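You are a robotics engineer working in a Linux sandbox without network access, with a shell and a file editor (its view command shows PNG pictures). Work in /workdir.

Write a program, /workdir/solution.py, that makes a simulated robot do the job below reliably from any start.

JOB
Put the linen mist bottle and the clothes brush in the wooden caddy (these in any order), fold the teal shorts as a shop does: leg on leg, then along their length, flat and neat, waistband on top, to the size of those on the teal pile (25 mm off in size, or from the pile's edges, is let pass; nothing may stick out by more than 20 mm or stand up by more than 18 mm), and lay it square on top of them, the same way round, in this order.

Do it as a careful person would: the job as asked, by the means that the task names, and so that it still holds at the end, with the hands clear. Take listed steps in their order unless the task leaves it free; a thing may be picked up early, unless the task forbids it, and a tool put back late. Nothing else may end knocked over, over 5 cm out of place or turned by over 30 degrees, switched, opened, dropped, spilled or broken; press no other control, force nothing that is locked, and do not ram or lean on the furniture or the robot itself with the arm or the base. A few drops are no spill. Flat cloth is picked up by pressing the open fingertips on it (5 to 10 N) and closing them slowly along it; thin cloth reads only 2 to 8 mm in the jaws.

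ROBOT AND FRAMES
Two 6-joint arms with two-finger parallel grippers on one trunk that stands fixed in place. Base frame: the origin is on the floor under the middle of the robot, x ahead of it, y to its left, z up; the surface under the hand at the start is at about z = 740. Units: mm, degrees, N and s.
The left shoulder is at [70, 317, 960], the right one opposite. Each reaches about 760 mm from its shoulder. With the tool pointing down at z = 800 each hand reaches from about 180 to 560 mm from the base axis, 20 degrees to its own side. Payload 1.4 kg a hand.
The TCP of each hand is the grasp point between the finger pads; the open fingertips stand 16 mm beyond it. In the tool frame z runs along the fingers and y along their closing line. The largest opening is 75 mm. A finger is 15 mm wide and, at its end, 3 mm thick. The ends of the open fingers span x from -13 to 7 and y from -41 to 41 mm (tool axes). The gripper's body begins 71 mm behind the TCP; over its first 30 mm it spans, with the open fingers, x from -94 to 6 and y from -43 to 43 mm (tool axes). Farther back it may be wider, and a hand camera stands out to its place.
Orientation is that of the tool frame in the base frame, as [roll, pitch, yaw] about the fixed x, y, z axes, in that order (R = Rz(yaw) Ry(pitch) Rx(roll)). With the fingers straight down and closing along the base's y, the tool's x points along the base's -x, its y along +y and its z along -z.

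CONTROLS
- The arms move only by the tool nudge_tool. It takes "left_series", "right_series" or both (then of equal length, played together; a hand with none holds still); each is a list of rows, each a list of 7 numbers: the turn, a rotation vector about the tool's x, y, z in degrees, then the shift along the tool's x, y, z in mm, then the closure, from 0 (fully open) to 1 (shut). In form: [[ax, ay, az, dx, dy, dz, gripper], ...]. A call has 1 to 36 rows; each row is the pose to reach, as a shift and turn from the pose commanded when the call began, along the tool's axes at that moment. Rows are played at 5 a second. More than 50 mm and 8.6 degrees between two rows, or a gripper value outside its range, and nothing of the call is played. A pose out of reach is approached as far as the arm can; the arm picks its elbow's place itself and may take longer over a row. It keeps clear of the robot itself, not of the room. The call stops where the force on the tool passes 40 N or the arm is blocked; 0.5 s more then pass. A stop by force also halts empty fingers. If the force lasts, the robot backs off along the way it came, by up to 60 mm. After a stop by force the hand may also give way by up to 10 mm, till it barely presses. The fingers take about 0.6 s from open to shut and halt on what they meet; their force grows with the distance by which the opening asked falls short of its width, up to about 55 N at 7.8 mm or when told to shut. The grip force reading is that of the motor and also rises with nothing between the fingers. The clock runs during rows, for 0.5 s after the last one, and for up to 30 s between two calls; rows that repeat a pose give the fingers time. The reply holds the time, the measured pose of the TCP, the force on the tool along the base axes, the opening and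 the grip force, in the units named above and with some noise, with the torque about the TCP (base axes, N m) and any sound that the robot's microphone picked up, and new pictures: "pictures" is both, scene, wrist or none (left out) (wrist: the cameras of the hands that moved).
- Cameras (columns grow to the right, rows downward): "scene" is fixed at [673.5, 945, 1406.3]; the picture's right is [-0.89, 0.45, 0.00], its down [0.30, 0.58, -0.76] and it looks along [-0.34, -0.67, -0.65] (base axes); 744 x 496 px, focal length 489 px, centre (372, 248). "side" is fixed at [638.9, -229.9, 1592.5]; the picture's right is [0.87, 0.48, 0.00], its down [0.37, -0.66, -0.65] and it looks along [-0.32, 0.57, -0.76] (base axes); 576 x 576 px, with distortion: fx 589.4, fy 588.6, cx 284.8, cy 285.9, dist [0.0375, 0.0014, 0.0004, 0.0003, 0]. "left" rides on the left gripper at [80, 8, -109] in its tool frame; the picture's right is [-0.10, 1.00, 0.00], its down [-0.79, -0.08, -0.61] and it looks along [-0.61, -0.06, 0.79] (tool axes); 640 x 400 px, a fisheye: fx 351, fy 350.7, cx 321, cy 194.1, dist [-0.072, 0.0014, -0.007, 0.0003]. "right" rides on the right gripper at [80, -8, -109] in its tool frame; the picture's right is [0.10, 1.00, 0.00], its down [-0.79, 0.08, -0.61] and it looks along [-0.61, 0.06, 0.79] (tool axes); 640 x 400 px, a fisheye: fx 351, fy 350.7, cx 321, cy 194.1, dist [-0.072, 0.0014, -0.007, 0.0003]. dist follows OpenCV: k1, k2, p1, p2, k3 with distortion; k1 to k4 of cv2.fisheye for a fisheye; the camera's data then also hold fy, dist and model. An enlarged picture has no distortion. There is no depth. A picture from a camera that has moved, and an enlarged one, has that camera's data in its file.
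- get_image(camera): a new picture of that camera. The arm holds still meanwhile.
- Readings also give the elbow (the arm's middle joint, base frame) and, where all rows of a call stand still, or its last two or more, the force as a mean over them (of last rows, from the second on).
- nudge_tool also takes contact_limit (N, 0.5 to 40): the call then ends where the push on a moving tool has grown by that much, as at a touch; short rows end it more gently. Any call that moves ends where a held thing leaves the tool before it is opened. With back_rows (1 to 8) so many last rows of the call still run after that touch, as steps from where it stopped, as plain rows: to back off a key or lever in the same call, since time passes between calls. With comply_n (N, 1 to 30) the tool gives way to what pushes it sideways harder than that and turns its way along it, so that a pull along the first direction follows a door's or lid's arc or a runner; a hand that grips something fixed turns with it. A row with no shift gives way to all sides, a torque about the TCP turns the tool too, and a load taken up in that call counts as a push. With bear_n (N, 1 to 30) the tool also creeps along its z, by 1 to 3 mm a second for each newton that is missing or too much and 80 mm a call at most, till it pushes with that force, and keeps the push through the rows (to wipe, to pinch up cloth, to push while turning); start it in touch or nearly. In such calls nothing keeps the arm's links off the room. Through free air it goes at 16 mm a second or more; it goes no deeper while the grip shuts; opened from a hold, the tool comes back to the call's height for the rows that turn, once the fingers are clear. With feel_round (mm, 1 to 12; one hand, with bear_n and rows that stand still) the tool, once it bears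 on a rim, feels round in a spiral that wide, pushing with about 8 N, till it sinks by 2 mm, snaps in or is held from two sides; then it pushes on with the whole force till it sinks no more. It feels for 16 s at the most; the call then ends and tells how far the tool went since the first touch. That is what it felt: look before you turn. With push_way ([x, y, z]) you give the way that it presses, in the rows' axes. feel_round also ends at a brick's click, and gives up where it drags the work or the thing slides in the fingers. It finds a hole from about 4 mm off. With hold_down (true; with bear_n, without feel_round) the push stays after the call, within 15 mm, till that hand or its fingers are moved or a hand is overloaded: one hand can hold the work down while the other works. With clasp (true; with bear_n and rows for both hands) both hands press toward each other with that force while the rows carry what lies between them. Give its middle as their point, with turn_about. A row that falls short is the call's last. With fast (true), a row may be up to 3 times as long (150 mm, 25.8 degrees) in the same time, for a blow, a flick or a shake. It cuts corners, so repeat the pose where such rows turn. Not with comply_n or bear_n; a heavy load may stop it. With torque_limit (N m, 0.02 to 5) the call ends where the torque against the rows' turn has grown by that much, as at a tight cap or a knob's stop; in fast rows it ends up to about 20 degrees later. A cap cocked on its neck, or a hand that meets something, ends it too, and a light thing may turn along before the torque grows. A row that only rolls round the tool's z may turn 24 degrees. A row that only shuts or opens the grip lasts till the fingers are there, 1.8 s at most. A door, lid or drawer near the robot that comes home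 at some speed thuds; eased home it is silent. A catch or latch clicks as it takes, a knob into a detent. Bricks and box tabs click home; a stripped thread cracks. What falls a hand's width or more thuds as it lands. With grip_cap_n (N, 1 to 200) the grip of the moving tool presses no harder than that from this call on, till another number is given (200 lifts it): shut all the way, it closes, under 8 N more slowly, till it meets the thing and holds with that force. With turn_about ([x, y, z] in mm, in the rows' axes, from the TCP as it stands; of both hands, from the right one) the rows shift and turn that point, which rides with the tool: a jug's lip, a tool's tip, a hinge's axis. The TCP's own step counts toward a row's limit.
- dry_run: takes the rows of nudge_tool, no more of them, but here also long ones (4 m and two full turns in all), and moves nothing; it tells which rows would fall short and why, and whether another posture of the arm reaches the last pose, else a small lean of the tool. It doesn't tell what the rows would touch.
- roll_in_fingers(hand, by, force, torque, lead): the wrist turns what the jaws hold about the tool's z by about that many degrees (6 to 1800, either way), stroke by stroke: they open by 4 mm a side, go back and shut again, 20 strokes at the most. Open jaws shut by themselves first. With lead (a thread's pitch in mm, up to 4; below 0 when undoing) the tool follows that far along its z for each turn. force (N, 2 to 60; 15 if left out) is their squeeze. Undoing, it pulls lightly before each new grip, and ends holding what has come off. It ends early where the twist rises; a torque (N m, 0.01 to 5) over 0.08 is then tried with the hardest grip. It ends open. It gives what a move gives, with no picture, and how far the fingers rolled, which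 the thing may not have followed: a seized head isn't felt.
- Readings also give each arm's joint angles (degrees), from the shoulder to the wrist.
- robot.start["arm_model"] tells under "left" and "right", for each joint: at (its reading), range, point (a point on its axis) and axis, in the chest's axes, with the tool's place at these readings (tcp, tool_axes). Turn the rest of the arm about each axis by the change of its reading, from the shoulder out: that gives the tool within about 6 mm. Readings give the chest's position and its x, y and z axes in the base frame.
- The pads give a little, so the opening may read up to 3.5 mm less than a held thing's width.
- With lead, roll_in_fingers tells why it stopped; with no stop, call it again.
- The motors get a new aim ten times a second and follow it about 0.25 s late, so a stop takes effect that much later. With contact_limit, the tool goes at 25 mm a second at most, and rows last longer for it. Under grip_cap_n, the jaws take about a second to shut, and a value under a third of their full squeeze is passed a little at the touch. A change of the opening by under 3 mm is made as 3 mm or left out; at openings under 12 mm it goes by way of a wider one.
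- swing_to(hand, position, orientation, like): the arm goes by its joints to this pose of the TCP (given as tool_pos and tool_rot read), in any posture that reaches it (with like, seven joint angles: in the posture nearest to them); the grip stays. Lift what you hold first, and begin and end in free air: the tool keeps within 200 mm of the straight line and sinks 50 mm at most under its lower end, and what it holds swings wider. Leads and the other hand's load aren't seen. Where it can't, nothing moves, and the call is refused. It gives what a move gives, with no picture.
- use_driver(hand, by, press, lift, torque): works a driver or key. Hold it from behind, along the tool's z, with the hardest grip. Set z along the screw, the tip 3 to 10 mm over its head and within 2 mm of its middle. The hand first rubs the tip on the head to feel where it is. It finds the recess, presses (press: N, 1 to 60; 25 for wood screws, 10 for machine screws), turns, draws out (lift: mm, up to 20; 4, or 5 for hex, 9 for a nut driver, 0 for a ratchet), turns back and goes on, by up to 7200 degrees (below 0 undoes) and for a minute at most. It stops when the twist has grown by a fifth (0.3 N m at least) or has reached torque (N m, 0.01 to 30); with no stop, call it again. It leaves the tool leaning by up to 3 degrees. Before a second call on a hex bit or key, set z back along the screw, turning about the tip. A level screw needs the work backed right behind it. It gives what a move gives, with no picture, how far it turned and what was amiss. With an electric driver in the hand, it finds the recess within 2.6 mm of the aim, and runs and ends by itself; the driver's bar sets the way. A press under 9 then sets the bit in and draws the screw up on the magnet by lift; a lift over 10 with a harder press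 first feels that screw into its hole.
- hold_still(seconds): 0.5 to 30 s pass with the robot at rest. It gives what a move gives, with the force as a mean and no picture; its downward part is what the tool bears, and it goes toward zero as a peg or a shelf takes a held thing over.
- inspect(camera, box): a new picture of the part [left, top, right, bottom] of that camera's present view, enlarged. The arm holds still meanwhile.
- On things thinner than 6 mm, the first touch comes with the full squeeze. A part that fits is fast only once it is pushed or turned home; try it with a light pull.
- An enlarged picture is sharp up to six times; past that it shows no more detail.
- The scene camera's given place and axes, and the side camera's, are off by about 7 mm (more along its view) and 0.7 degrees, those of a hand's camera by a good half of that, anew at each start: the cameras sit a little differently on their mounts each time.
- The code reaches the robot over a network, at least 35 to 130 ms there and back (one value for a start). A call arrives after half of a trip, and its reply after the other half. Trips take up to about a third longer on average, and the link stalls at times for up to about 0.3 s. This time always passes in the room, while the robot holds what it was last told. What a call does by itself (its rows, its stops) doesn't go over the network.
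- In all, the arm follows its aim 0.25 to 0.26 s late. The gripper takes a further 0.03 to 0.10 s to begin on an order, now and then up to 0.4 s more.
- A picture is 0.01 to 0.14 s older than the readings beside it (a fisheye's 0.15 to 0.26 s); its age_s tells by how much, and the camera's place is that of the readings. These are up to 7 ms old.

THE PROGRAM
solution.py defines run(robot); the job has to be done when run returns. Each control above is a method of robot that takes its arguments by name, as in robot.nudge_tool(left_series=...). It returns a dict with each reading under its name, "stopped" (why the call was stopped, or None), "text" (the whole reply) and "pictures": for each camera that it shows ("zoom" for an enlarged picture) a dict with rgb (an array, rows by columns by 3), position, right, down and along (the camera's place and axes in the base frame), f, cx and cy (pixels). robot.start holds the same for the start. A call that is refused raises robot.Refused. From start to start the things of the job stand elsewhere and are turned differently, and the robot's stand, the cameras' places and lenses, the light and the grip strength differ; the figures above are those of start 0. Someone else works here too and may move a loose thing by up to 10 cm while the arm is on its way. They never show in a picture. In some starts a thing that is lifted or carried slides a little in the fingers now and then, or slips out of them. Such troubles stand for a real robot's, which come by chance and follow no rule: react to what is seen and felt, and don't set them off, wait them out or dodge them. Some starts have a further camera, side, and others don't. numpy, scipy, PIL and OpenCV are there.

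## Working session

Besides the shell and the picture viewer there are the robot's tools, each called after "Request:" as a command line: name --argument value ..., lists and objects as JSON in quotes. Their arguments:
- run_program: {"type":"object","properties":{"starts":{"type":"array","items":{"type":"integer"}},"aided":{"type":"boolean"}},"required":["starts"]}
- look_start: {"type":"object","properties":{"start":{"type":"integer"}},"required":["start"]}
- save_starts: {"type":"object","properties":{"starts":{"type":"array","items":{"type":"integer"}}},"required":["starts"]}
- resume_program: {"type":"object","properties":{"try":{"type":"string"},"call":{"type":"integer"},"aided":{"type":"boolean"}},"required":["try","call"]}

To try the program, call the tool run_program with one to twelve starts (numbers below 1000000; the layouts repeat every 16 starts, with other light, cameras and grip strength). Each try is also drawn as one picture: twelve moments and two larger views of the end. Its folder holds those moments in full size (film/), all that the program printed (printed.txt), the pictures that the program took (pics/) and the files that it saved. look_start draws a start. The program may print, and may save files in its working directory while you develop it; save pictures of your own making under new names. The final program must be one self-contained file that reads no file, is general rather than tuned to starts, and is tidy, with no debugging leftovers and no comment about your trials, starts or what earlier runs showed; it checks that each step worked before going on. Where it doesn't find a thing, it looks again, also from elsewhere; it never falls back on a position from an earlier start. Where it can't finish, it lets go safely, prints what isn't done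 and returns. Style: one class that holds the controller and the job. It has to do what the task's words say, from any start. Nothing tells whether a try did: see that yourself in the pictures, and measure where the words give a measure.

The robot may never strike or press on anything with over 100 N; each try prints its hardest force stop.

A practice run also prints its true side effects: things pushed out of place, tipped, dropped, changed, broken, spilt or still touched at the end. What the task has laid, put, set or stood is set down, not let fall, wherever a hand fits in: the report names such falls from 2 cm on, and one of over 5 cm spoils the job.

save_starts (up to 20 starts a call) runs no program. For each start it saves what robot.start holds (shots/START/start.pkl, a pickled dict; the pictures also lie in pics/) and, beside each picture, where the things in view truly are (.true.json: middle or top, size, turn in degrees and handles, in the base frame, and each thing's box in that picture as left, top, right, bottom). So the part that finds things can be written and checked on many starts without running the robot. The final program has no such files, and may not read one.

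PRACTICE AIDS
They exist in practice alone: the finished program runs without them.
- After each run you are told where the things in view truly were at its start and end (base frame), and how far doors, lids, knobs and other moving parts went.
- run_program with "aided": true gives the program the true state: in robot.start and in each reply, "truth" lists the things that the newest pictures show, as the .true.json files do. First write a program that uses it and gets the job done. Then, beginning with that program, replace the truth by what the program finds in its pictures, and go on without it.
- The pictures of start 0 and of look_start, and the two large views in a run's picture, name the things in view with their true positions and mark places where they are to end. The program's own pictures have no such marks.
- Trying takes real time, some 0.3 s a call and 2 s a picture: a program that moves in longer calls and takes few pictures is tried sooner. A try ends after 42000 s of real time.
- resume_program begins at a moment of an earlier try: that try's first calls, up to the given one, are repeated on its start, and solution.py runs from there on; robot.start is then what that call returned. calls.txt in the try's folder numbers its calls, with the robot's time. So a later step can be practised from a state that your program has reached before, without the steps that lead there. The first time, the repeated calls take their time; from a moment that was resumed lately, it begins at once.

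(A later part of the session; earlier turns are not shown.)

```bash
cd /workdir; ls src dev; wc -l src/*
```

```text
dev:
base.py
c1.py
cal_4_scene.npy
cal_4_side.npy
calan.py
calfit.py
calres.pkl
campose.pkl
e1.py
e10.py
e2.py
e3.py
e4.py
e5.py
e6.py
e7.py
e8.py
e9.py
f1.py
f2.py
f3.py
f4.py
f5.py
f6.py
f7.py
fake.py
fitcam.py
fitcol.py
g1.py
g2.py
g3.py
g_fold_051.py
geo.py
h1.py
h2.py
h3.py
h4.py
lg.py
m1.png
m2.png
mk.sh
mk2.sh
montage.py
off.py
outline.npy
piles.py
pv.py
ref.npy
show.sh
sm.sh
t1.py
t10.py
t11.py
t12.py
t13.py
t14.py
t15.py
t16.py
t17.py
t18.py
t19.py
t2.py
t20.py
t21.py
t22.py
t23.py
t3.py
t4.py
t5.py
t6.py
t7.py
t8.py
t9.py
tail.py
tr.py
truecal.pkl
var.py
view.py
x1.py
x2.py
x3.py
x4.py
x5.py
x6.py
x7.py
x8.py
x9.py

src:
a_head.py
b_arm.py
c_move.py
d_see.py
e_find.py
f_things.py
g_fold.py
h_run.py
  107 src/a_head.py
   92 src/b_arm.py
  100 src/c_move.py
  177 src/d_see.py
  108 src/e_find.py
  162 src/f_things.py
  141 src/g_fold.py
   25 src/h_run.py
  912 total
```

```bash
cd /workdir; cat src/a_head.py src/b_arm.py src/c_move.py
```

```text
"""Put the bottle and the brush in the caddy, fold the teal shorts and lay them on the teal pile.

Units are mm, degrees and N, in the base frame. A hand's pose is the place of its fingertips
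and its tool axes, corrected by a calibration that the program makes from its own pictures.
"""
import cv2
import numpy as np
from scipy import ndimage
from scipy.spatial import cKDTree
from scipy.spatial.transform import Rotation

LEFT, RIGHT = HANDS = ("left", "right")
UP = np.array([0.0, 0.0, 1.0])
TABLE = 740.0
CLOTH = TABLE + 4       # height of the edge of cloth that lies flat
TIP = 16.0              # from the grasp point to the fingertips
OPENING = 75.0
JOINTS = [0, 1, 3, 4, 5, 6]
CELL = 2.0              # the table top is mapped in cells of this size
GRID = np.moveaxis(np.mgrid[180:840:CELL, -700:700:CELL], 0, -1)

BOTTLE, SHOULDER = 40.0, 78.0       # the bottle's diameter and the height of its shoulder
BRUSH = (90.0, 36.0, 28.0)
CADDY = (150.0, 130.0, 35.0)
CADDY_FLOOR, CADDY_WALL = TABLE + 6, 8.0

# An arm's calibration: six joint offsets, the sag of shoulder, elbow and wrist per N m of
# weight, the turn and shift of the hand camera on its mount, and a shift of the whole arm.
USUAL = np.r_[np.zeros(6), 0.07, 0.0, 1.0, np.zeros(9)]
SPREAD = np.r_[0.7, 0.8, 1.4, 2.5, 1.8, 3.0, 0.05, 0.1, 0.3, [0.3] * 3, [4.0] * 3, [20.0] * 3]

# Where the hands look from: fingertips, yaw and forward swing.
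REST = {LEFT: ((260, 470, 1000), 10, 0), RIGHT: ((290, -380, 1000), 0, 0)}
WATCH = ((390, 120, 980), 65, 38)       # from here the right hand keeps the caddy in sight
SURVEY = {LEFT: [REST[LEFT], ((270, 230, 980), 0, 0), ((400, 230, 1000), 0, 15), ((420, 290, 960), -90, 0),
                 ((360, 20, 930), 60, 0), ((470, 120, 860), -60, 0)],
          RIGHT: [((420, -170, 960), 90, 0), ((370, -80, 1000), 10, 15), ((270, -30, 980), 0, 0),
                  ((450, 0, 860), -30, 0), ((330, 80, 900), 70, 0), WATCH]}
OVER_SHORTS = {LEFT: SURVEY[LEFT][1:3], RIGHT: SURVEY[RIGHT][:3]}
OVER_PILE = [REST[RIGHT], ((450, -280, 960), -80, 0), ((400, -450, 960), 70, 0)]
OVER_THINGS = [REST[LEFT], ((400, 480, 960), 100, 0), ((380, 400, 980), 30, 0), ((270, 330, 1000), 30, 0),
               ((330, 600, 980), -40, 0)]


def way(azimuth):
    """The level unit vector at an azimuth."""
    return np.array([np.cos(np.radians(azimuth)), np.sin(np.radians(azimuth)), 0.0])


def azimuth(vector):
    return np.degrees(np.arctan2(vector[1], vector[0]))


def turn(vector):
    """The rotation matrix of a rotation vector."""
    return cv2.Rodrigues(np.radians(np.asarray(vector, float)))[0]


def turn_vector(matrix):
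    return Rotation.from_matrix(matrix).as_rotvec(degrees=True)


def pointing(yaw=0.0, ahead=0.0, aside=0.0):
    """Tool axes with the fingers down and the camera looking along yaw; the fingers then lean
    to their left by aside and are swung forward by ahead."""
    return turn(yaw * UP) @ turn([0, -ahead, 0]) @ turn([aside, 0, 0]) @ np.diag([-1.0, 1.0, -1.0])


def at_level(points, z):
    """The points, or the point, at the height z."""
    flat = np.asarray(points, float)[..., :2]
    return np.concatenate([flat, np.full_like(flat[..., :1], z)], -1)


def between(stations, step):
    """The stations after the first, each {hand: (tip, tool, grip)}, with as many more on the
    straight lines between them as keep every move within step and the turn that a row allows."""
    rows = []
    for last, new in zip(stations, stations[1:]):
        moves = {hand: (tip - last[hand][0], turn_vector(last[hand][1].T @ tool), grip - last[hand][2])
                 for hand, (tip, tool, grip) in new.items()}
        count = max(int(max(np.linalg.norm(shift) / step, np.linalg.norm(spin) / 8)) + 1
                    for shift, spin, _ in moves.values())
        rows += [{hand: (last[hand][0] + share * shift, last[hand][1] @ turn(share * spin),
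                         last[hand][2] + share * closing) for hand, (shift, spin, closing) in moves.items()}
                 for share in np.arange(1, count + 1) / count]
    return rows


def nearest_heading(heading, to, period):
    """Of the headings that differ from one by whole periods, the one nearest to another."""
    return to + (heading - to + period / 2) % period - period / 2


def largest(mask):
    """The largest connected part of a mask; all of it, if there is none."""
    labels = ndimage.label(mask)[0]
    return labels == np.bincount(labels.ravel(), labels.ravel() > 0).argmax()


def slopes_of(function, values):
    """A function's result and its slopes by each of the values."""
    result = function(values)
    return result, np.stack([(function(values + step) - result) / 0.05
                             for step in 0.05 * np.eye(len(values))], -1)


class Job:
    def __init__(self, robot):
        self.robot = robot
        self.reading = robot.start
        self.arms = {hand: self.read_model(robot.start, hand) for hand in HANDS}
        self.calibration = {hand: USUAL.copy() for hand in HANDS}
        self.goal = {hand: (*self.pose(hand), 0.0) for hand in HANDS}           # the true pose that is wanted
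        self.ordered = {hand: (*self.read_pose(hand), 0.0) for hand in HANDS}   # the pose asked of the robot
        self.caddy = self.watched = None    # its middle and heading; those as the right hand sees them
        self.bottle = None                  # where it stands in the caddy

    # ---- the arms' geometry ----

    @staticmethod
    def read_model(start, hand):
        model = start["arm_model"][hand]
        chest, axes = np.array(start["chest position"]), np.array(start["chest axes"])
        spin = np.array(model["axis"])[JOINTS] @ axes
        return {"at": np.array(model["at"])[JOINTS], "range": np.array(model["range"])[JOINTS],
                "points": np.array(model["point"])[JOINTS] @ axes + chest,
                "axes": spin / np.linalg.norm(spin, axis=1, keepdims=True),
                "tcp": np.array(model["tcp"]) @ axes + chest,
                "tool": Rotation.from_matrix((np.array(model["tool_axes"]) @ axes).T).as_matrix()}

    def forward(self, hand, joints):
        """Fingertips, tool axes, joint axes and joint points for these joint angles."""
        arm = self.arms[hand]
        frame, shift, axes, points = np.eye(3), np.zeros(3), [], []
        for axis, point, angle in zip(arm["axes"], arm["points"], joints - arm["at"]):
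            axes.append(frame @ axis)
            points.append(frame @ point + shift)
            step = turn(axis * angle)
            shift = frame @ (point - step @ point) + shift
            frame = frame @ step
        tool = frame @ arm["tool"]
        return frame @ arm["tcp"] + shift + TIP * tool[:, 2], tool, np.array(axes), np.array(points)

    def solve(self, hand, tip, tool, elbow):
        """Joint angles that put the fingertips at tip, with the axes as near to tool as the
        joints allow and the elbow bent by at least that much; and by how far they miss."""
        arm = self.arms[hand]
        low, high = arm["range"][:, 0] + 7, arm["range"][:, 1] - 7
        low[2] = elbow
        joints = np.array([azimuth(tip - arm["points"][0]) * arm["axes"][0, 2], 50, 70, 50, 90, 0])
        lever, aim = 120.0, np.array(tip, float)
        for count in range(60):
            now, axes, spins, points = self.forward(hand, joints)
            settled = count >= 12
            aim += 0.7 * settled * (tip - now)
            error = np.r_[aim - now, lever * cv2.Rodrigues(tool @ axes.T)[0].ravel()]
            slope = np.vstack([np.cross(spins, now - points).T, lever * spins.T])
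            damping = (0.3 if settled else 0.05) * lever ** 2 * np.eye(6)
            free = np.ones(6, bool)
            for _ in range(3):
                part = slope * free
                step = np.degrees(np.linalg.solve(part.T @ part + damping, part.T @ error))
                free &= ~((joints <= low) & (step < 0) | (joints >= high) & (step > 0))
            if np.abs(step).max() < 0.02 and np.linalg.norm(tip - now) < 0.2:
                break
            joints = np.clip(joints + step * min(1, 25 / (np.abs(step).max() + 1e-9)), low, high)
        return joints, np.linalg.norm(tip - self.forward(hand, joints)[0])

    def posture(self, hand, tip, tool):
        """As solve; the arm is stretched out only where it has to be."""
        joints, miss = self.solve(hand, tip, tool, 36)
        if miss > 1 or self.forward(hand, joints)[1][2, 2] > -0.45:
            joints, miss = self.solve(hand, tip, tool, 22)
        return joints, miss

    def corrected(self, hand, joints, tip, tool, calibration, sense=1):
        """The true pose for a pose as read; with sense -1 the other way round."""
        tip0, tool0, axes, points = self.forward(hand, joints)
        torque = np.zeros(6)
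        for middle, mass, borne in (((points[1] + points[2]) / 2, 1.5, 2),
                                    ((points[2] + points[3]) / 2, 1.2, 3),
                                    ((points[4] + tip0) / 2, 1.3, 6)):
            torque[:borne] += (axes * np.cross(middle - points, -9.81e-3 * mass * UP)).sum(1)[:borne]
        slack = calibration[:6] + np.r_[0, calibration[6:9], calibration[8], 0] * torque
        tip1, tool1 = self.forward(hand, joints + sense * slack)[:2]
        return tip + tip1 - tip0 + sense * calibration[15:], tool1 @ tool0.T @ tool

    def read_joints(self, hand):
        return np.array(self.reading[hand + "_joint angles"])[JOINTS]

    def read_pose(self, hand):
        tool = Rotation.from_euler("xyz", self.reading[hand + "_tool_rot"], degrees=True).as_matrix()
        return np.array(self.reading[hand + "_tool_pos"]) + TIP * tool[:, 2], tool

    def pose(self, hand):
        return self.corrected(hand, self.read_joints(hand), *self.read_pose(hand),
                              self.calibration[hand])


    # ---- moving ----

    def gap(self, hand):
        return self.reading[hand + "_finger_gap"]

    def joints_for(self, hand, tip, tool):
        """The joint readings at which the fingertips truly are at tip, with axes near to tool."""
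        joints = self.posture(hand, tip, tool)[0]
        return self.posture(hand, *self.corrected(hand, joints, tip, tool, self.calibration[hand], -1))[0]

    def follow(self, stations, speed=200, **options):
        """Move on straight lines through stations, each {hand: (tip, tool, grip)}.
        Tells whether the hands got to the last one."""
        rows = [{hand: (*self.forward(hand, self.joints_for(hand, tip, tool))[:2], grip)
                 for hand, (tip, tool, grip) in station.items()}
                for station in between([self.goal, *stations], speed / 5)]
        rows = between([self.ordered, *rows], 145 if options.get("fast") else 47)
        for chunk in (rows[first:first + 36] for first in range(0, len(rows), 36)):
            series = {hand + "_series": [self.row(hand, *row[hand]) for row in chunk] for hand in chunk[0]}
            self.reading = self.robot.nudge_tool(**series, **options)
            self.ordered.update(chunk[-1])
            short = max(np.linalg.norm(self.read_pose(hand)[0] - tip) for hand, (tip, _, _) in chunk[-1].items())
            if self.reading["stopped"] or short > 12 and any("out of reach" in key for key in self.reading):
                for hand, (_, _, grip) in chunk[-1].items():
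                    self.ordered[hand] = (*self.read_pose(hand), grip)
                    self.goal[hand] = (*self.pose(hand), grip)
                return False
        self.goal.update(stations[-1])
        return True

    def row(self, hand, tip, tool, grip):
        """A pose as a row of nudge_tool."""
        last_tip, last_tool, _ = self.ordered[hand]
        shift = tip - last_tip - TIP * (tool - last_tool)[:, 2]
        return np.r_[turn_vector(last_tool.T @ tool), last_tool.T @ shift, np.clip(grip, 0, 1)].tolist()

    def passable(self, hand, tips, tool):
        """Tells whether an arm gets to these places without meeting the robot."""
        rows = [self.row(hand, *self.forward(hand, self.joints_for(hand, tip, tool))[:2], 0) for tip in tips]
        return "would meet" not in self.robot.dry_run(**{hand + "_series": rows})["text"]

    def move(self, hand, tip=None, tool=None, grip=None, **options):
        """Move one hand; what is left out stays as it is."""
        station = (old if new is None else new for old, new in zip(self.goal[hand], (tip, tool, grip)))
        return self.follow([{hand: tuple(station)}], **options)

    def swing(self, hand, tip, tool):
        """Take a hand through free air by its joints, or else on a straight line."""
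        tip, grip = np.array(tip, float), self.goal[hand][2]
        joints = self.joints_for(hand, tip, tool)
        read_tip, read_tool = self.forward(hand, joints)[:2]
        try:
            self.reading = self.robot.swing_to(
                hand=hand, position=(read_tip - TIP * read_tool[:, 2]).tolist(), like=np.insert(joints, 2, 0).tolist(),
                orientation=Rotation.from_matrix(read_tool).as_euler("xyz", degrees=True).tolist())
        except self.robot.Refused:
            return self.move(hand, tip, tool)
        if self.reading["stopped"]:
            self.goal[hand], self.ordered[hand] = (*self.pose(hand), grip), (*self.read_pose(hand), grip)
            return False
        self.goal[hand], self.ordered[hand] = (tip, tool, grip), (read_tip, read_tool, grip)
        return True

    def rest(self, hand):
        tip, yaw, ahead = REST[hand]
        if np.linalg.norm(self.goal[hand][0] - tip) > 1:
            self.swing(hand, tip, pointing(yaw, ahead))

    def reckon(self, hand, shift):
        """Take note that the robot has shifted a hand's aim by itself."""
        for poses in (self.goal, self.ordered):
            poses[hand] = (poses[hand][0] + shift, *poses[hand][1:])

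    def catch_up(self):
        """In free air the hands come to rest near their aims; this tells where those really are."""
        for hand in HANDS:
            off = self.read_pose(hand)[0] - self.ordered[hand][0]
            if np.linalg.norm(off) > 3.5:
                self.reckon(hand, off)

    def press(self, hand, force):
        """Bear straight down with the fingertips."""
        down = -self.ordered[hand][1].T @ UP
        done = self.follow([{hand: self.goal[hand]}] * 9, bear_n=force, push_way=down.tolist())
        if done:
            self.reckon(hand, UP * (self.read_pose(hand)[0][2] - self.ordered[hand][0][2] - 3))

    def pinch(self, hand, force=8):
        """Press the open fingertips on cloth and close them slowly along it."""
        self.press(hand, force)
        tip, tool, _ = self.goal[hand]
        along = np.cross(tool[:, 1], UP)
        for _ in range(3):
            now = 1 - self.gap(hand) / OPENING
            grips = np.linspace(now, 0.84, int(max(0.84 - now, 0) * OPENING / 6) + 2)[1:]
            # Rows that only close wait for the fingers, so each of them also moves the hand a little.
            if now > 0.79 or self.follow([{hand: (tip + count % 2 * along, tool, grip)} for count, grip in enumerate(grips)]):
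                break
        self.move(hand, grip=1)
```

```bash
cd /workdir; cat src/d_see.py src/e_find.py
```

```text
    # ---- the hand cameras ----

    def view(self, hand):
        """A new picture of a hand's camera, taken at rest, with the readings that place it."""
        self.reading = self.robot.hold_still(seconds=0.6)
        view = dict(self.robot.get_image(camera=hand)["pictures"][hand])
        view.update(hand=hand, joints=self.read_joints(hand), read=self.read_pose(hand))
        return view

    def look(self, hand, tip, yaw, ahead):
        """A view from a lookout."""
        if np.linalg.norm(self.goal[hand][0] - tip) > 1:
            self.swing(hand, tip, pointing(yaw, ahead))
        return self.view(hand)

    def look_round(self, lookouts):
        """Views from the lookouts of one hand after the other, while the other hand rests."""
        views = []
        for hand, places in lookouts.items():
            self.rest(RIGHT if hand == LEFT else LEFT)
            views += [self.look(hand, *place) for place in places]
        return views

    def camera(self, view, calibration=None):
        """The true place of a view's camera and its axes (right, down, along) as columns."""
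        if calibration is None:
            calibration = self.calibration[view["hand"]]
        tip0, tool0 = view["read"]
        tip, tool = self.corrected(view["hand"], view["joints"], tip0, tool0, calibration)
        place = tip + tool @ (tool0.T @ (view["position"] - tip0) + calibration[12:15])
        axes = np.column_stack([view["right"], view["down"], view["along"]])
        return place, tool @ turn(calibration[9:12]) @ tool0.T @ axes

    @staticmethod
    def stretch(view, angle):
        """The fisheye's radius in the picture over the angle from its axis."""
        return np.polyval([*view["dist"][::-1], 1], angle ** 2)

    def rays(self, view, pixels):
        """Directions of pixels (column, row) in the camera's axes."""
        flat = (pixels + 0.5 - [view["cx"], view["cy"]]) / [view["f"], view["fy"]]
        angle = radius = np.maximum(np.linalg.norm(flat, axis=1), 1e-9)
        for _ in range(8):
            angle = radius / self.stretch(view, angle)
        return np.column_stack([flat * (np.sin(angle) / radius)[:, None], np.cos(angle)])

    def project(self, view, points, calibration=None):
        """Pixels of points; those far outside the picture are put at (-1000, -1000)."""
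        place, axes = self.camera(view, calibration)
        local = (points - place) @ axes
        radius = np.maximum(np.hypot(local[..., 0], local[..., 1]), 1e-9)
        angle = np.arctan2(radius, local[..., 2])
        flat = local[..., :2] * (angle * self.stretch(view, angle) / radius)[..., None]
        pixels = flat * [view["f"], view["fy"]] + [view["cx"] - 0.5, view["cy"] - 0.5]
        return np.where(angle[..., None] < 1.0, pixels, -1000).astype(np.float32)

    @staticmethod
    def onto(place, rays, z):
        """Where rays from a place meet the level z."""
        return place + rays * ((z - place[2]) / np.minimum(rays[:, 2], -1e-3))[:, None]

    def colours(self, view):
        """The smoothed picture, and masks of teal cloth, wood, the bottle's shoulder and what may hide them."""
        if "colours" not in view:
            rgb = cv2.GaussianBlur(view["rgb"].astype(np.float32), (0, 0), 0.8)
            red, green, blue = np.moveaxis(rgb, -1, 0)
            teal = ndimage.binary_opening((np.minimum(green, 1.2 * blue) - red) / (green + red + 20) > 0.15)
            dark = ~teal & (rgb.max(-1) < 85)
            pixels = self.project(view, at_level(GRID[20:-20:8, 20:-20:8], TABLE))
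            bare = cv2.remap((~teal & ~dark).astype(np.uint8), pixels, None, cv2.INTER_NEAREST) > 0
            table = np.median(cv2.remap(rgb, pixels, None, cv2.INTER_NEAREST)[bare], 0) if bare.any() else 200
            red, green, blue = np.moveaxis(np.log((rgb + 5) / (table + 5)), -1, 0)
            wood = ndimage.binary_opening((red - blue > 0.3) & (rgb[..., 0] > 50))
            purple = ndimage.binary_opening((blue - green > 0.18) & (red - green > 0.03) & (blue > red)
                                            & (rgb[..., 2] > 60))
            bottle = np.zeros(purple.shape, np.uint8)
            if purple.any():
                cv2.fillConvexPoly(bottle, cv2.convexHull(cv2.findNonZero(largest(purple).astype(np.uint8))), 1)
            white = ~teal & (blue - red > 0.1)
            hidden = ndimage.binary_dilation(ndimage.binary_opening(dark & ~wood & (bottle == 0), iterations=3),
                                             iterations=3)
            view["colours"] = {"rgb": rgb, "teal": (teal, hidden | white | (bottle > 0)),
                               "wood": (wood, hidden | white | (bottle > 0)), "bottle": (bottle > 0, hidden)}
        return view["colours"]

    def outline(self, view):
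        """Rays to points where teal cloth meets the bright table, and to points just beside
        them along that edge."""
        rgb, teal = self.colours(view)["rgb"], self.colours(view)["teal"][0]
        contours = cv2.findContours(teal.astype(np.uint8), cv2.RETR_LIST, cv2.CHAIN_APPROX_NONE)[0]
        pixels, tangents = [np.empty((0, 2))], [np.empty((0, 2))]
        for contour in (c[:, 0].astype(float) for c in contours if len(c) > 60):
            smooth = ndimage.gaussian_filter1d(contour, 3, axis=0, mode="wrap")
            along = np.roll(smooth, -1, 0) - np.roll(smooth, 1, 0)
            pixels.append(contour[::3])
            tangents.append((along / (np.linalg.norm(along, axis=1, keepdims=True) + 1e-9))[::3])
        pixels, tangents = np.vstack(pixels), np.vstack(tangents)
        normals = tangents[:, ::-1] * [-1, 1]
        steps = np.arange(-3, 4.1, 0.5)
        across = pixels[:, None] + steps[:, None] * normals[:, None]
        red = ndimage.map_coordinates(rgb[..., 0], [across[..., 1], across[..., 0]], order=1, cval=np.nan)
        rise = red[:, -1] - red[:, 0]
        good = rise > 50
        share = np.clip((red[good] - red[good, :1]) / rise[good, None], 0, 1)
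        pixels = pixels[good] + normals[good] * (steps[-1] + 0.25 - 0.5 * share.sum(1))[:, None]
        return self.rays(view, pixels), self.rays(view, pixels + tangents[good])

    def calibrate(self, views):
        """Correct both arms so that all their views show the flat cloth's edges in one place.
        Returns by how much the views still disagree."""
        edges = [self.outline(view) for view in views]
        checks = [self.hand_check([view for view in views if view["hand"] == hand]) for hand in HANDS]
        for reach in (90, 60, 45, 30, 20, 14, 10, 7, 5, 5, 5):
            traces = [self.trace(view, *edge) for view, edge in zip(views, edges)]
            owner = np.concatenate([np.full(len(t[0]), k) for k, t in enumerate(traces)])
            points, normals, slopes, noise = (np.concatenate(part) for part in zip(*traces))
            keys = np.column_stack([points, 1.5 * reach * normals])
            rows, misses, weights = [], [], []
            for k in np.unique(owner):
                own = np.flatnonzero(owner == k)
                distance, nearest = cKDTree(keys[own]).query(keys, distance_upper_bound=reach + 2)
                a = np.flatnonzero(np.isfinite(distance) & (owner != k))
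                b = own[nearest[a]]
                normal = (normals[a] + normals[b]) / 2
                miss = ((points[a] - points[b]) * normal).sum(1)
                rows.append(np.einsum("ni,nij->nj", normal, slopes[a] - slopes[b]))
                misses.append(miss)
                weights.append(1 / (noise[a] ** 2 + noise[b] ** 2) / (1 + (3 * miss / reach) ** 2))
            rows, misses = np.vstack(rows), np.concatenate(misses)
            weights = np.concatenate(weights) * 0.1 / reach
            normal, pull = rows.T @ (rows * weights[:, None]), rows.T @ (weights * misses)
            for k, (hand, check) in enumerate(zip(HANDS, checks)):
                own = slice(k * len(USUAL), (k + 1) * len(USUAL))
                miss, slope = slopes_of(check, self.calibration[hand])
                normal[own, own] += slope.T @ slope
                pull[own] += slope.T @ miss
            for hand, step in zip(HANDS, np.split(np.linalg.solve(normal, pull), 2)):
                self.calibration[hand] = self.calibration[hand] - step
        return np.median(np.abs(misses))

    def hand_check(self, views):
        """A function that tells how far a calibration strays from what else is known: the usual
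        values, small errors in the middle of the arm's reach, and the fingertips as seen."""
        view, hand = views[0], views[0]["hand"]
        middle = at_level(self.arms[hand]["points"][0] + [340, 0, 0], TABLE + 210)
        joints = self.posture(hand, middle, pointing())[0]

        def fingertips(calibration):
            tip, tool = self.corrected(hand, view["joints"], *view["read"], calibration)
            return self.project(view, tip + np.array([[7, -39.2, 0], [7, 39.2, 0]]) @ tool.T, calibration)

        brightest, seen = np.max([v["rgb"][..., 1] for v in views], 0), []
        for left, top in fingertips(USUAL).astype(int) - 35:
            window = brightest[top:top + 70, left:left + 70]
            rows, columns = np.nonzero(largest(window < 0.4 * np.percentile(window, 90)))
            seen.append([left + columns[rows < rows.min() + 3].mean(), top + rows.min() - 0.5])
        trust = 0.5 * (np.abs(fingertips(USUAL) - seen).max() < 33)
        return lambda calibration: np.r_[
            (calibration - USUAL) / SPREAD, trust * (fingertips(calibration) - seen).ravel(),
            (self.corrected(hand, joints, middle, pointing(), calibration)[0] - middle) / 3]

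    def trace(self, view, rays, beside):
        """An outline on the table: its points, their normals, how the points move with the
        calibration of both arms, and how unsure they are."""
        def cast(directions, calibration):
            place, axes = self.camera(view, calibration)
            return self.onto(place, directions @ axes.T, CLOTH)[:, :2]

        calibration = self.calibration[view["hand"]]
        down = -(rays @ self.camera(view)[1].T)[:, 2]
        rays, beside, down = rays[down > 0.5], beside[down > 0.5], down[down > 0.5]
        points, slope = slopes_of(lambda changed: cast(rays, changed), calibration)
        normals = (cast(beside, calibration) - points)[:, ::-1] * [-1, 1]
        slopes = np.concatenate([slope * (hand == view["hand"]) for hand in HANDS], -1)
        return points, normals / np.linalg.norm(normals, axis=1, keepdims=True), slopes, 0.7 / down ** 2

    # ---- finding things ----

    def evidence(self, views, kind, heights):
        """For each cell of the table: 1 where the views show this kind of thing at all these
        heights, -1 where they show something else, 0 where it is hidden."""
        balance, seen = np.zeros((2, *GRID.shape[:2]))
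        for view in views:
            mask, hidden = self.colours(view)[kind]
            place = self.camera(view)[0]
            layers = np.dstack([mask, ~mask & ~hidden]).astype(np.float32)
            levels = np.array([cv2.remap(layers, self.project(view, at_level(GRID, z)), None, cv2.INTER_LINEAR)
                               for z in heights])
            hit, miss = levels[..., 0].min(0), levels[..., 1].max(0)
            weight = (1 + ((GRID - place[:2]) ** 2).sum(-1) / (place[2] - TABLE) ** 2) ** -3.0
            balance += weight * (hit - miss)
            seen += weight * (hit + miss)
        return (balance / np.maximum(seen, 0.002)).astype(np.float32)

    def teal_patches(self, views, heights):
        """The points of each connected patch of teal, the largest first."""
        labels, count = ndimage.label(ndimage.binary_opening(self.evidence(views, "teal", heights) > 0.1))
        return sorted((at_level(GRID[labels == k + 1], 0) for k in range(count)), key=len, reverse=True)

    @staticmethod
    def find_shape(evidence, length, width=None, least=0.9):
        """Middle and heading of the block, or without a width of the disc, that fits the evidence
        best. A perfect fit scores 2; None if none reaches the least score."""
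        half = int(0.4 * length) + 8
        cells = np.moveaxis(np.mgrid[-half:half + 1, -half:half + 1], 0, -1) * CELL
        found = None
        for heading in range(-90, 90, 3 if width else 180):
            along, across = np.abs(cells @ way(heading)[:2]), np.abs(cells @ way(heading + 90)[:2])
            beyond = np.maximum(along - length / 2, across - width / 2) if width else np.hypot(along, across) - length / 2
            inside = np.clip(-beyond / 6, 0, 1)
            ring = np.clip(1 - np.abs(beyond - 6) / 6, 0, 1)
            scores = cv2.filter2D(evidence, -1, inside / inside.sum() - ring / ring.sum(), borderType=cv2.BORDER_CONSTANT)
            if scores.max() > least:
                least, found = scores.max(), (at_level(GRID[np.unravel_index(scores.argmax(), scores.shape)], 0), heading)
        return found

    def find_brush(self, views):
        """The brush where it lies outside the caddy; inside, its wood does not stand out."""
        evidence = self.evidence(views, "wood", (TABLE + BRUSH[2] - 10, TABLE + BRUSH[2] - 1))
        evidence[self.in_caddy(at_level(GRID, 0), 5)] = -1
        return self.find_shape(evidence, *BRUSH[:2], least=1.2)

    def find_caddy(self, views):
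        return self.find_shape(self.evidence(views, "wood", (TABLE + 2, TABLE + CADDY[2])), *CADDY[:2])

    def find_bottle(self, views):
        return self.find_shape(self.evidence(views, "bottle", (TABLE + SHOULDER - 5, TABLE + SHOULDER + 9)), BOTTLE)

    def find_open_shorts(self, views):
        """The shorts as they lie open: heading from hem to waist, and on their centre line the
        places of the hem, the crotch and the waist's edge; also their area. Or None."""
        for points in self.teal_patches(views, (CLOTH,))[:1]:
            cells = np.round((points[:, :2] - GRID[0, 0]) / CELL).astype(np.int32)
            cloth, hull = np.zeros((2, *GRID.shape[:2]), np.uint8)
            cloth[tuple(cells.T)] = 1
            cv2.fillConvexPoly(hull, cv2.convexHull(cells[:, ::-1].copy()), 1)
            gaps = ndimage.binary_opening(hull > cloth, iterations=5)
            if not gaps.any():
                return None
            gap = at_level(GRID[largest(gaps)], 0)
            heading = azimuth(points.mean(0) - gap.mean(0))
            for _ in range(3):
                along, across = (points - gap.mean(0)) @ way(heading), (points - gap.mean(0)) @ way(heading + 90)
                hems = [np.percentile(along[np.abs(across - side * 160) < 90], 0.5) for side in (1, -1)]
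                heading -= np.degrees((hems[0] - hems[1]) / 320)
            line = along[np.abs(across) < 4]
            ends = np.mean(hems) - CELL, line.min(), line.max()
            if 80 < ends[1] - ends[0] < 0.7 * (ends[2] - ends[0]):
                return heading, *(gap.mean(0) + end * way(heading) for end in ends), len(points) * CELL ** 2
        return None

    def find_halved_shorts(self, views):
        """The shorts as they lie leg on leg: the corner where the fold meets the waist, the
        fold's heading towards it, and the cloth's points as (below the waist, right of the fold)."""
        for points in self.teal_patches(views, (CLOTH + 3,))[:1]:
            heading = 0
            for _ in range(4):
                along, across = points @ way(heading), points @ way(heading + 90)
                left = [np.percentile(across[np.abs(along.max() - along - below) < 30], 99.5) for below in (70, 240)]
                heading += np.degrees((left[0] - left[1]) / 170)
            waist = np.percentile(along[across > left[0] - 150], 99.5)
            corner = waist * way(heading) + np.mean(left) * way(heading + 90)
            return corner, heading, np.column_stack([waist - along, np.mean(left) - across])
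        return None

    def find_pile(self, views, shorts):
        """The pile beside the shorts: its corner where both folds meet, its heading from the fold
        to the waistband, its length and its width. Or None."""
        for points in self.teal_patches(views, (TABLE + 8, TABLE + 26))[:3]:
            middle, sides, heading = cv2.minAreaRect(points[:, :2].astype(np.float32))
            middle, (length, width), heading = at_level(middle, 0), sorted(sides), heading + 90 * (sides[0] < sides[1])
            if np.linalg.norm(middle - shorts) < 200 or not 200 < length < width < 400:
                continue
            heading += 90 * np.sign((middle - points.mean(0)) @ way(heading + 90))
            for _ in range(3):
                along, across = points @ way(heading), points @ way(heading + 90)
                left = [np.percentile(across[np.abs(along - along.min() - length * share) < 30], 99)
                        for share in (0.25, 0.75)]
                heading += np.degrees((left[1] - left[0]) / (length / 2))
            near = np.percentile(along, 1) - 0.01 * length
            corner = near * way(heading) + (np.mean(left) + 0.01 * width) * way(heading + 90)
            return corner, (heading + 180) % 360 - 180, along.max() - near, np.ptp(across)
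        return None
```

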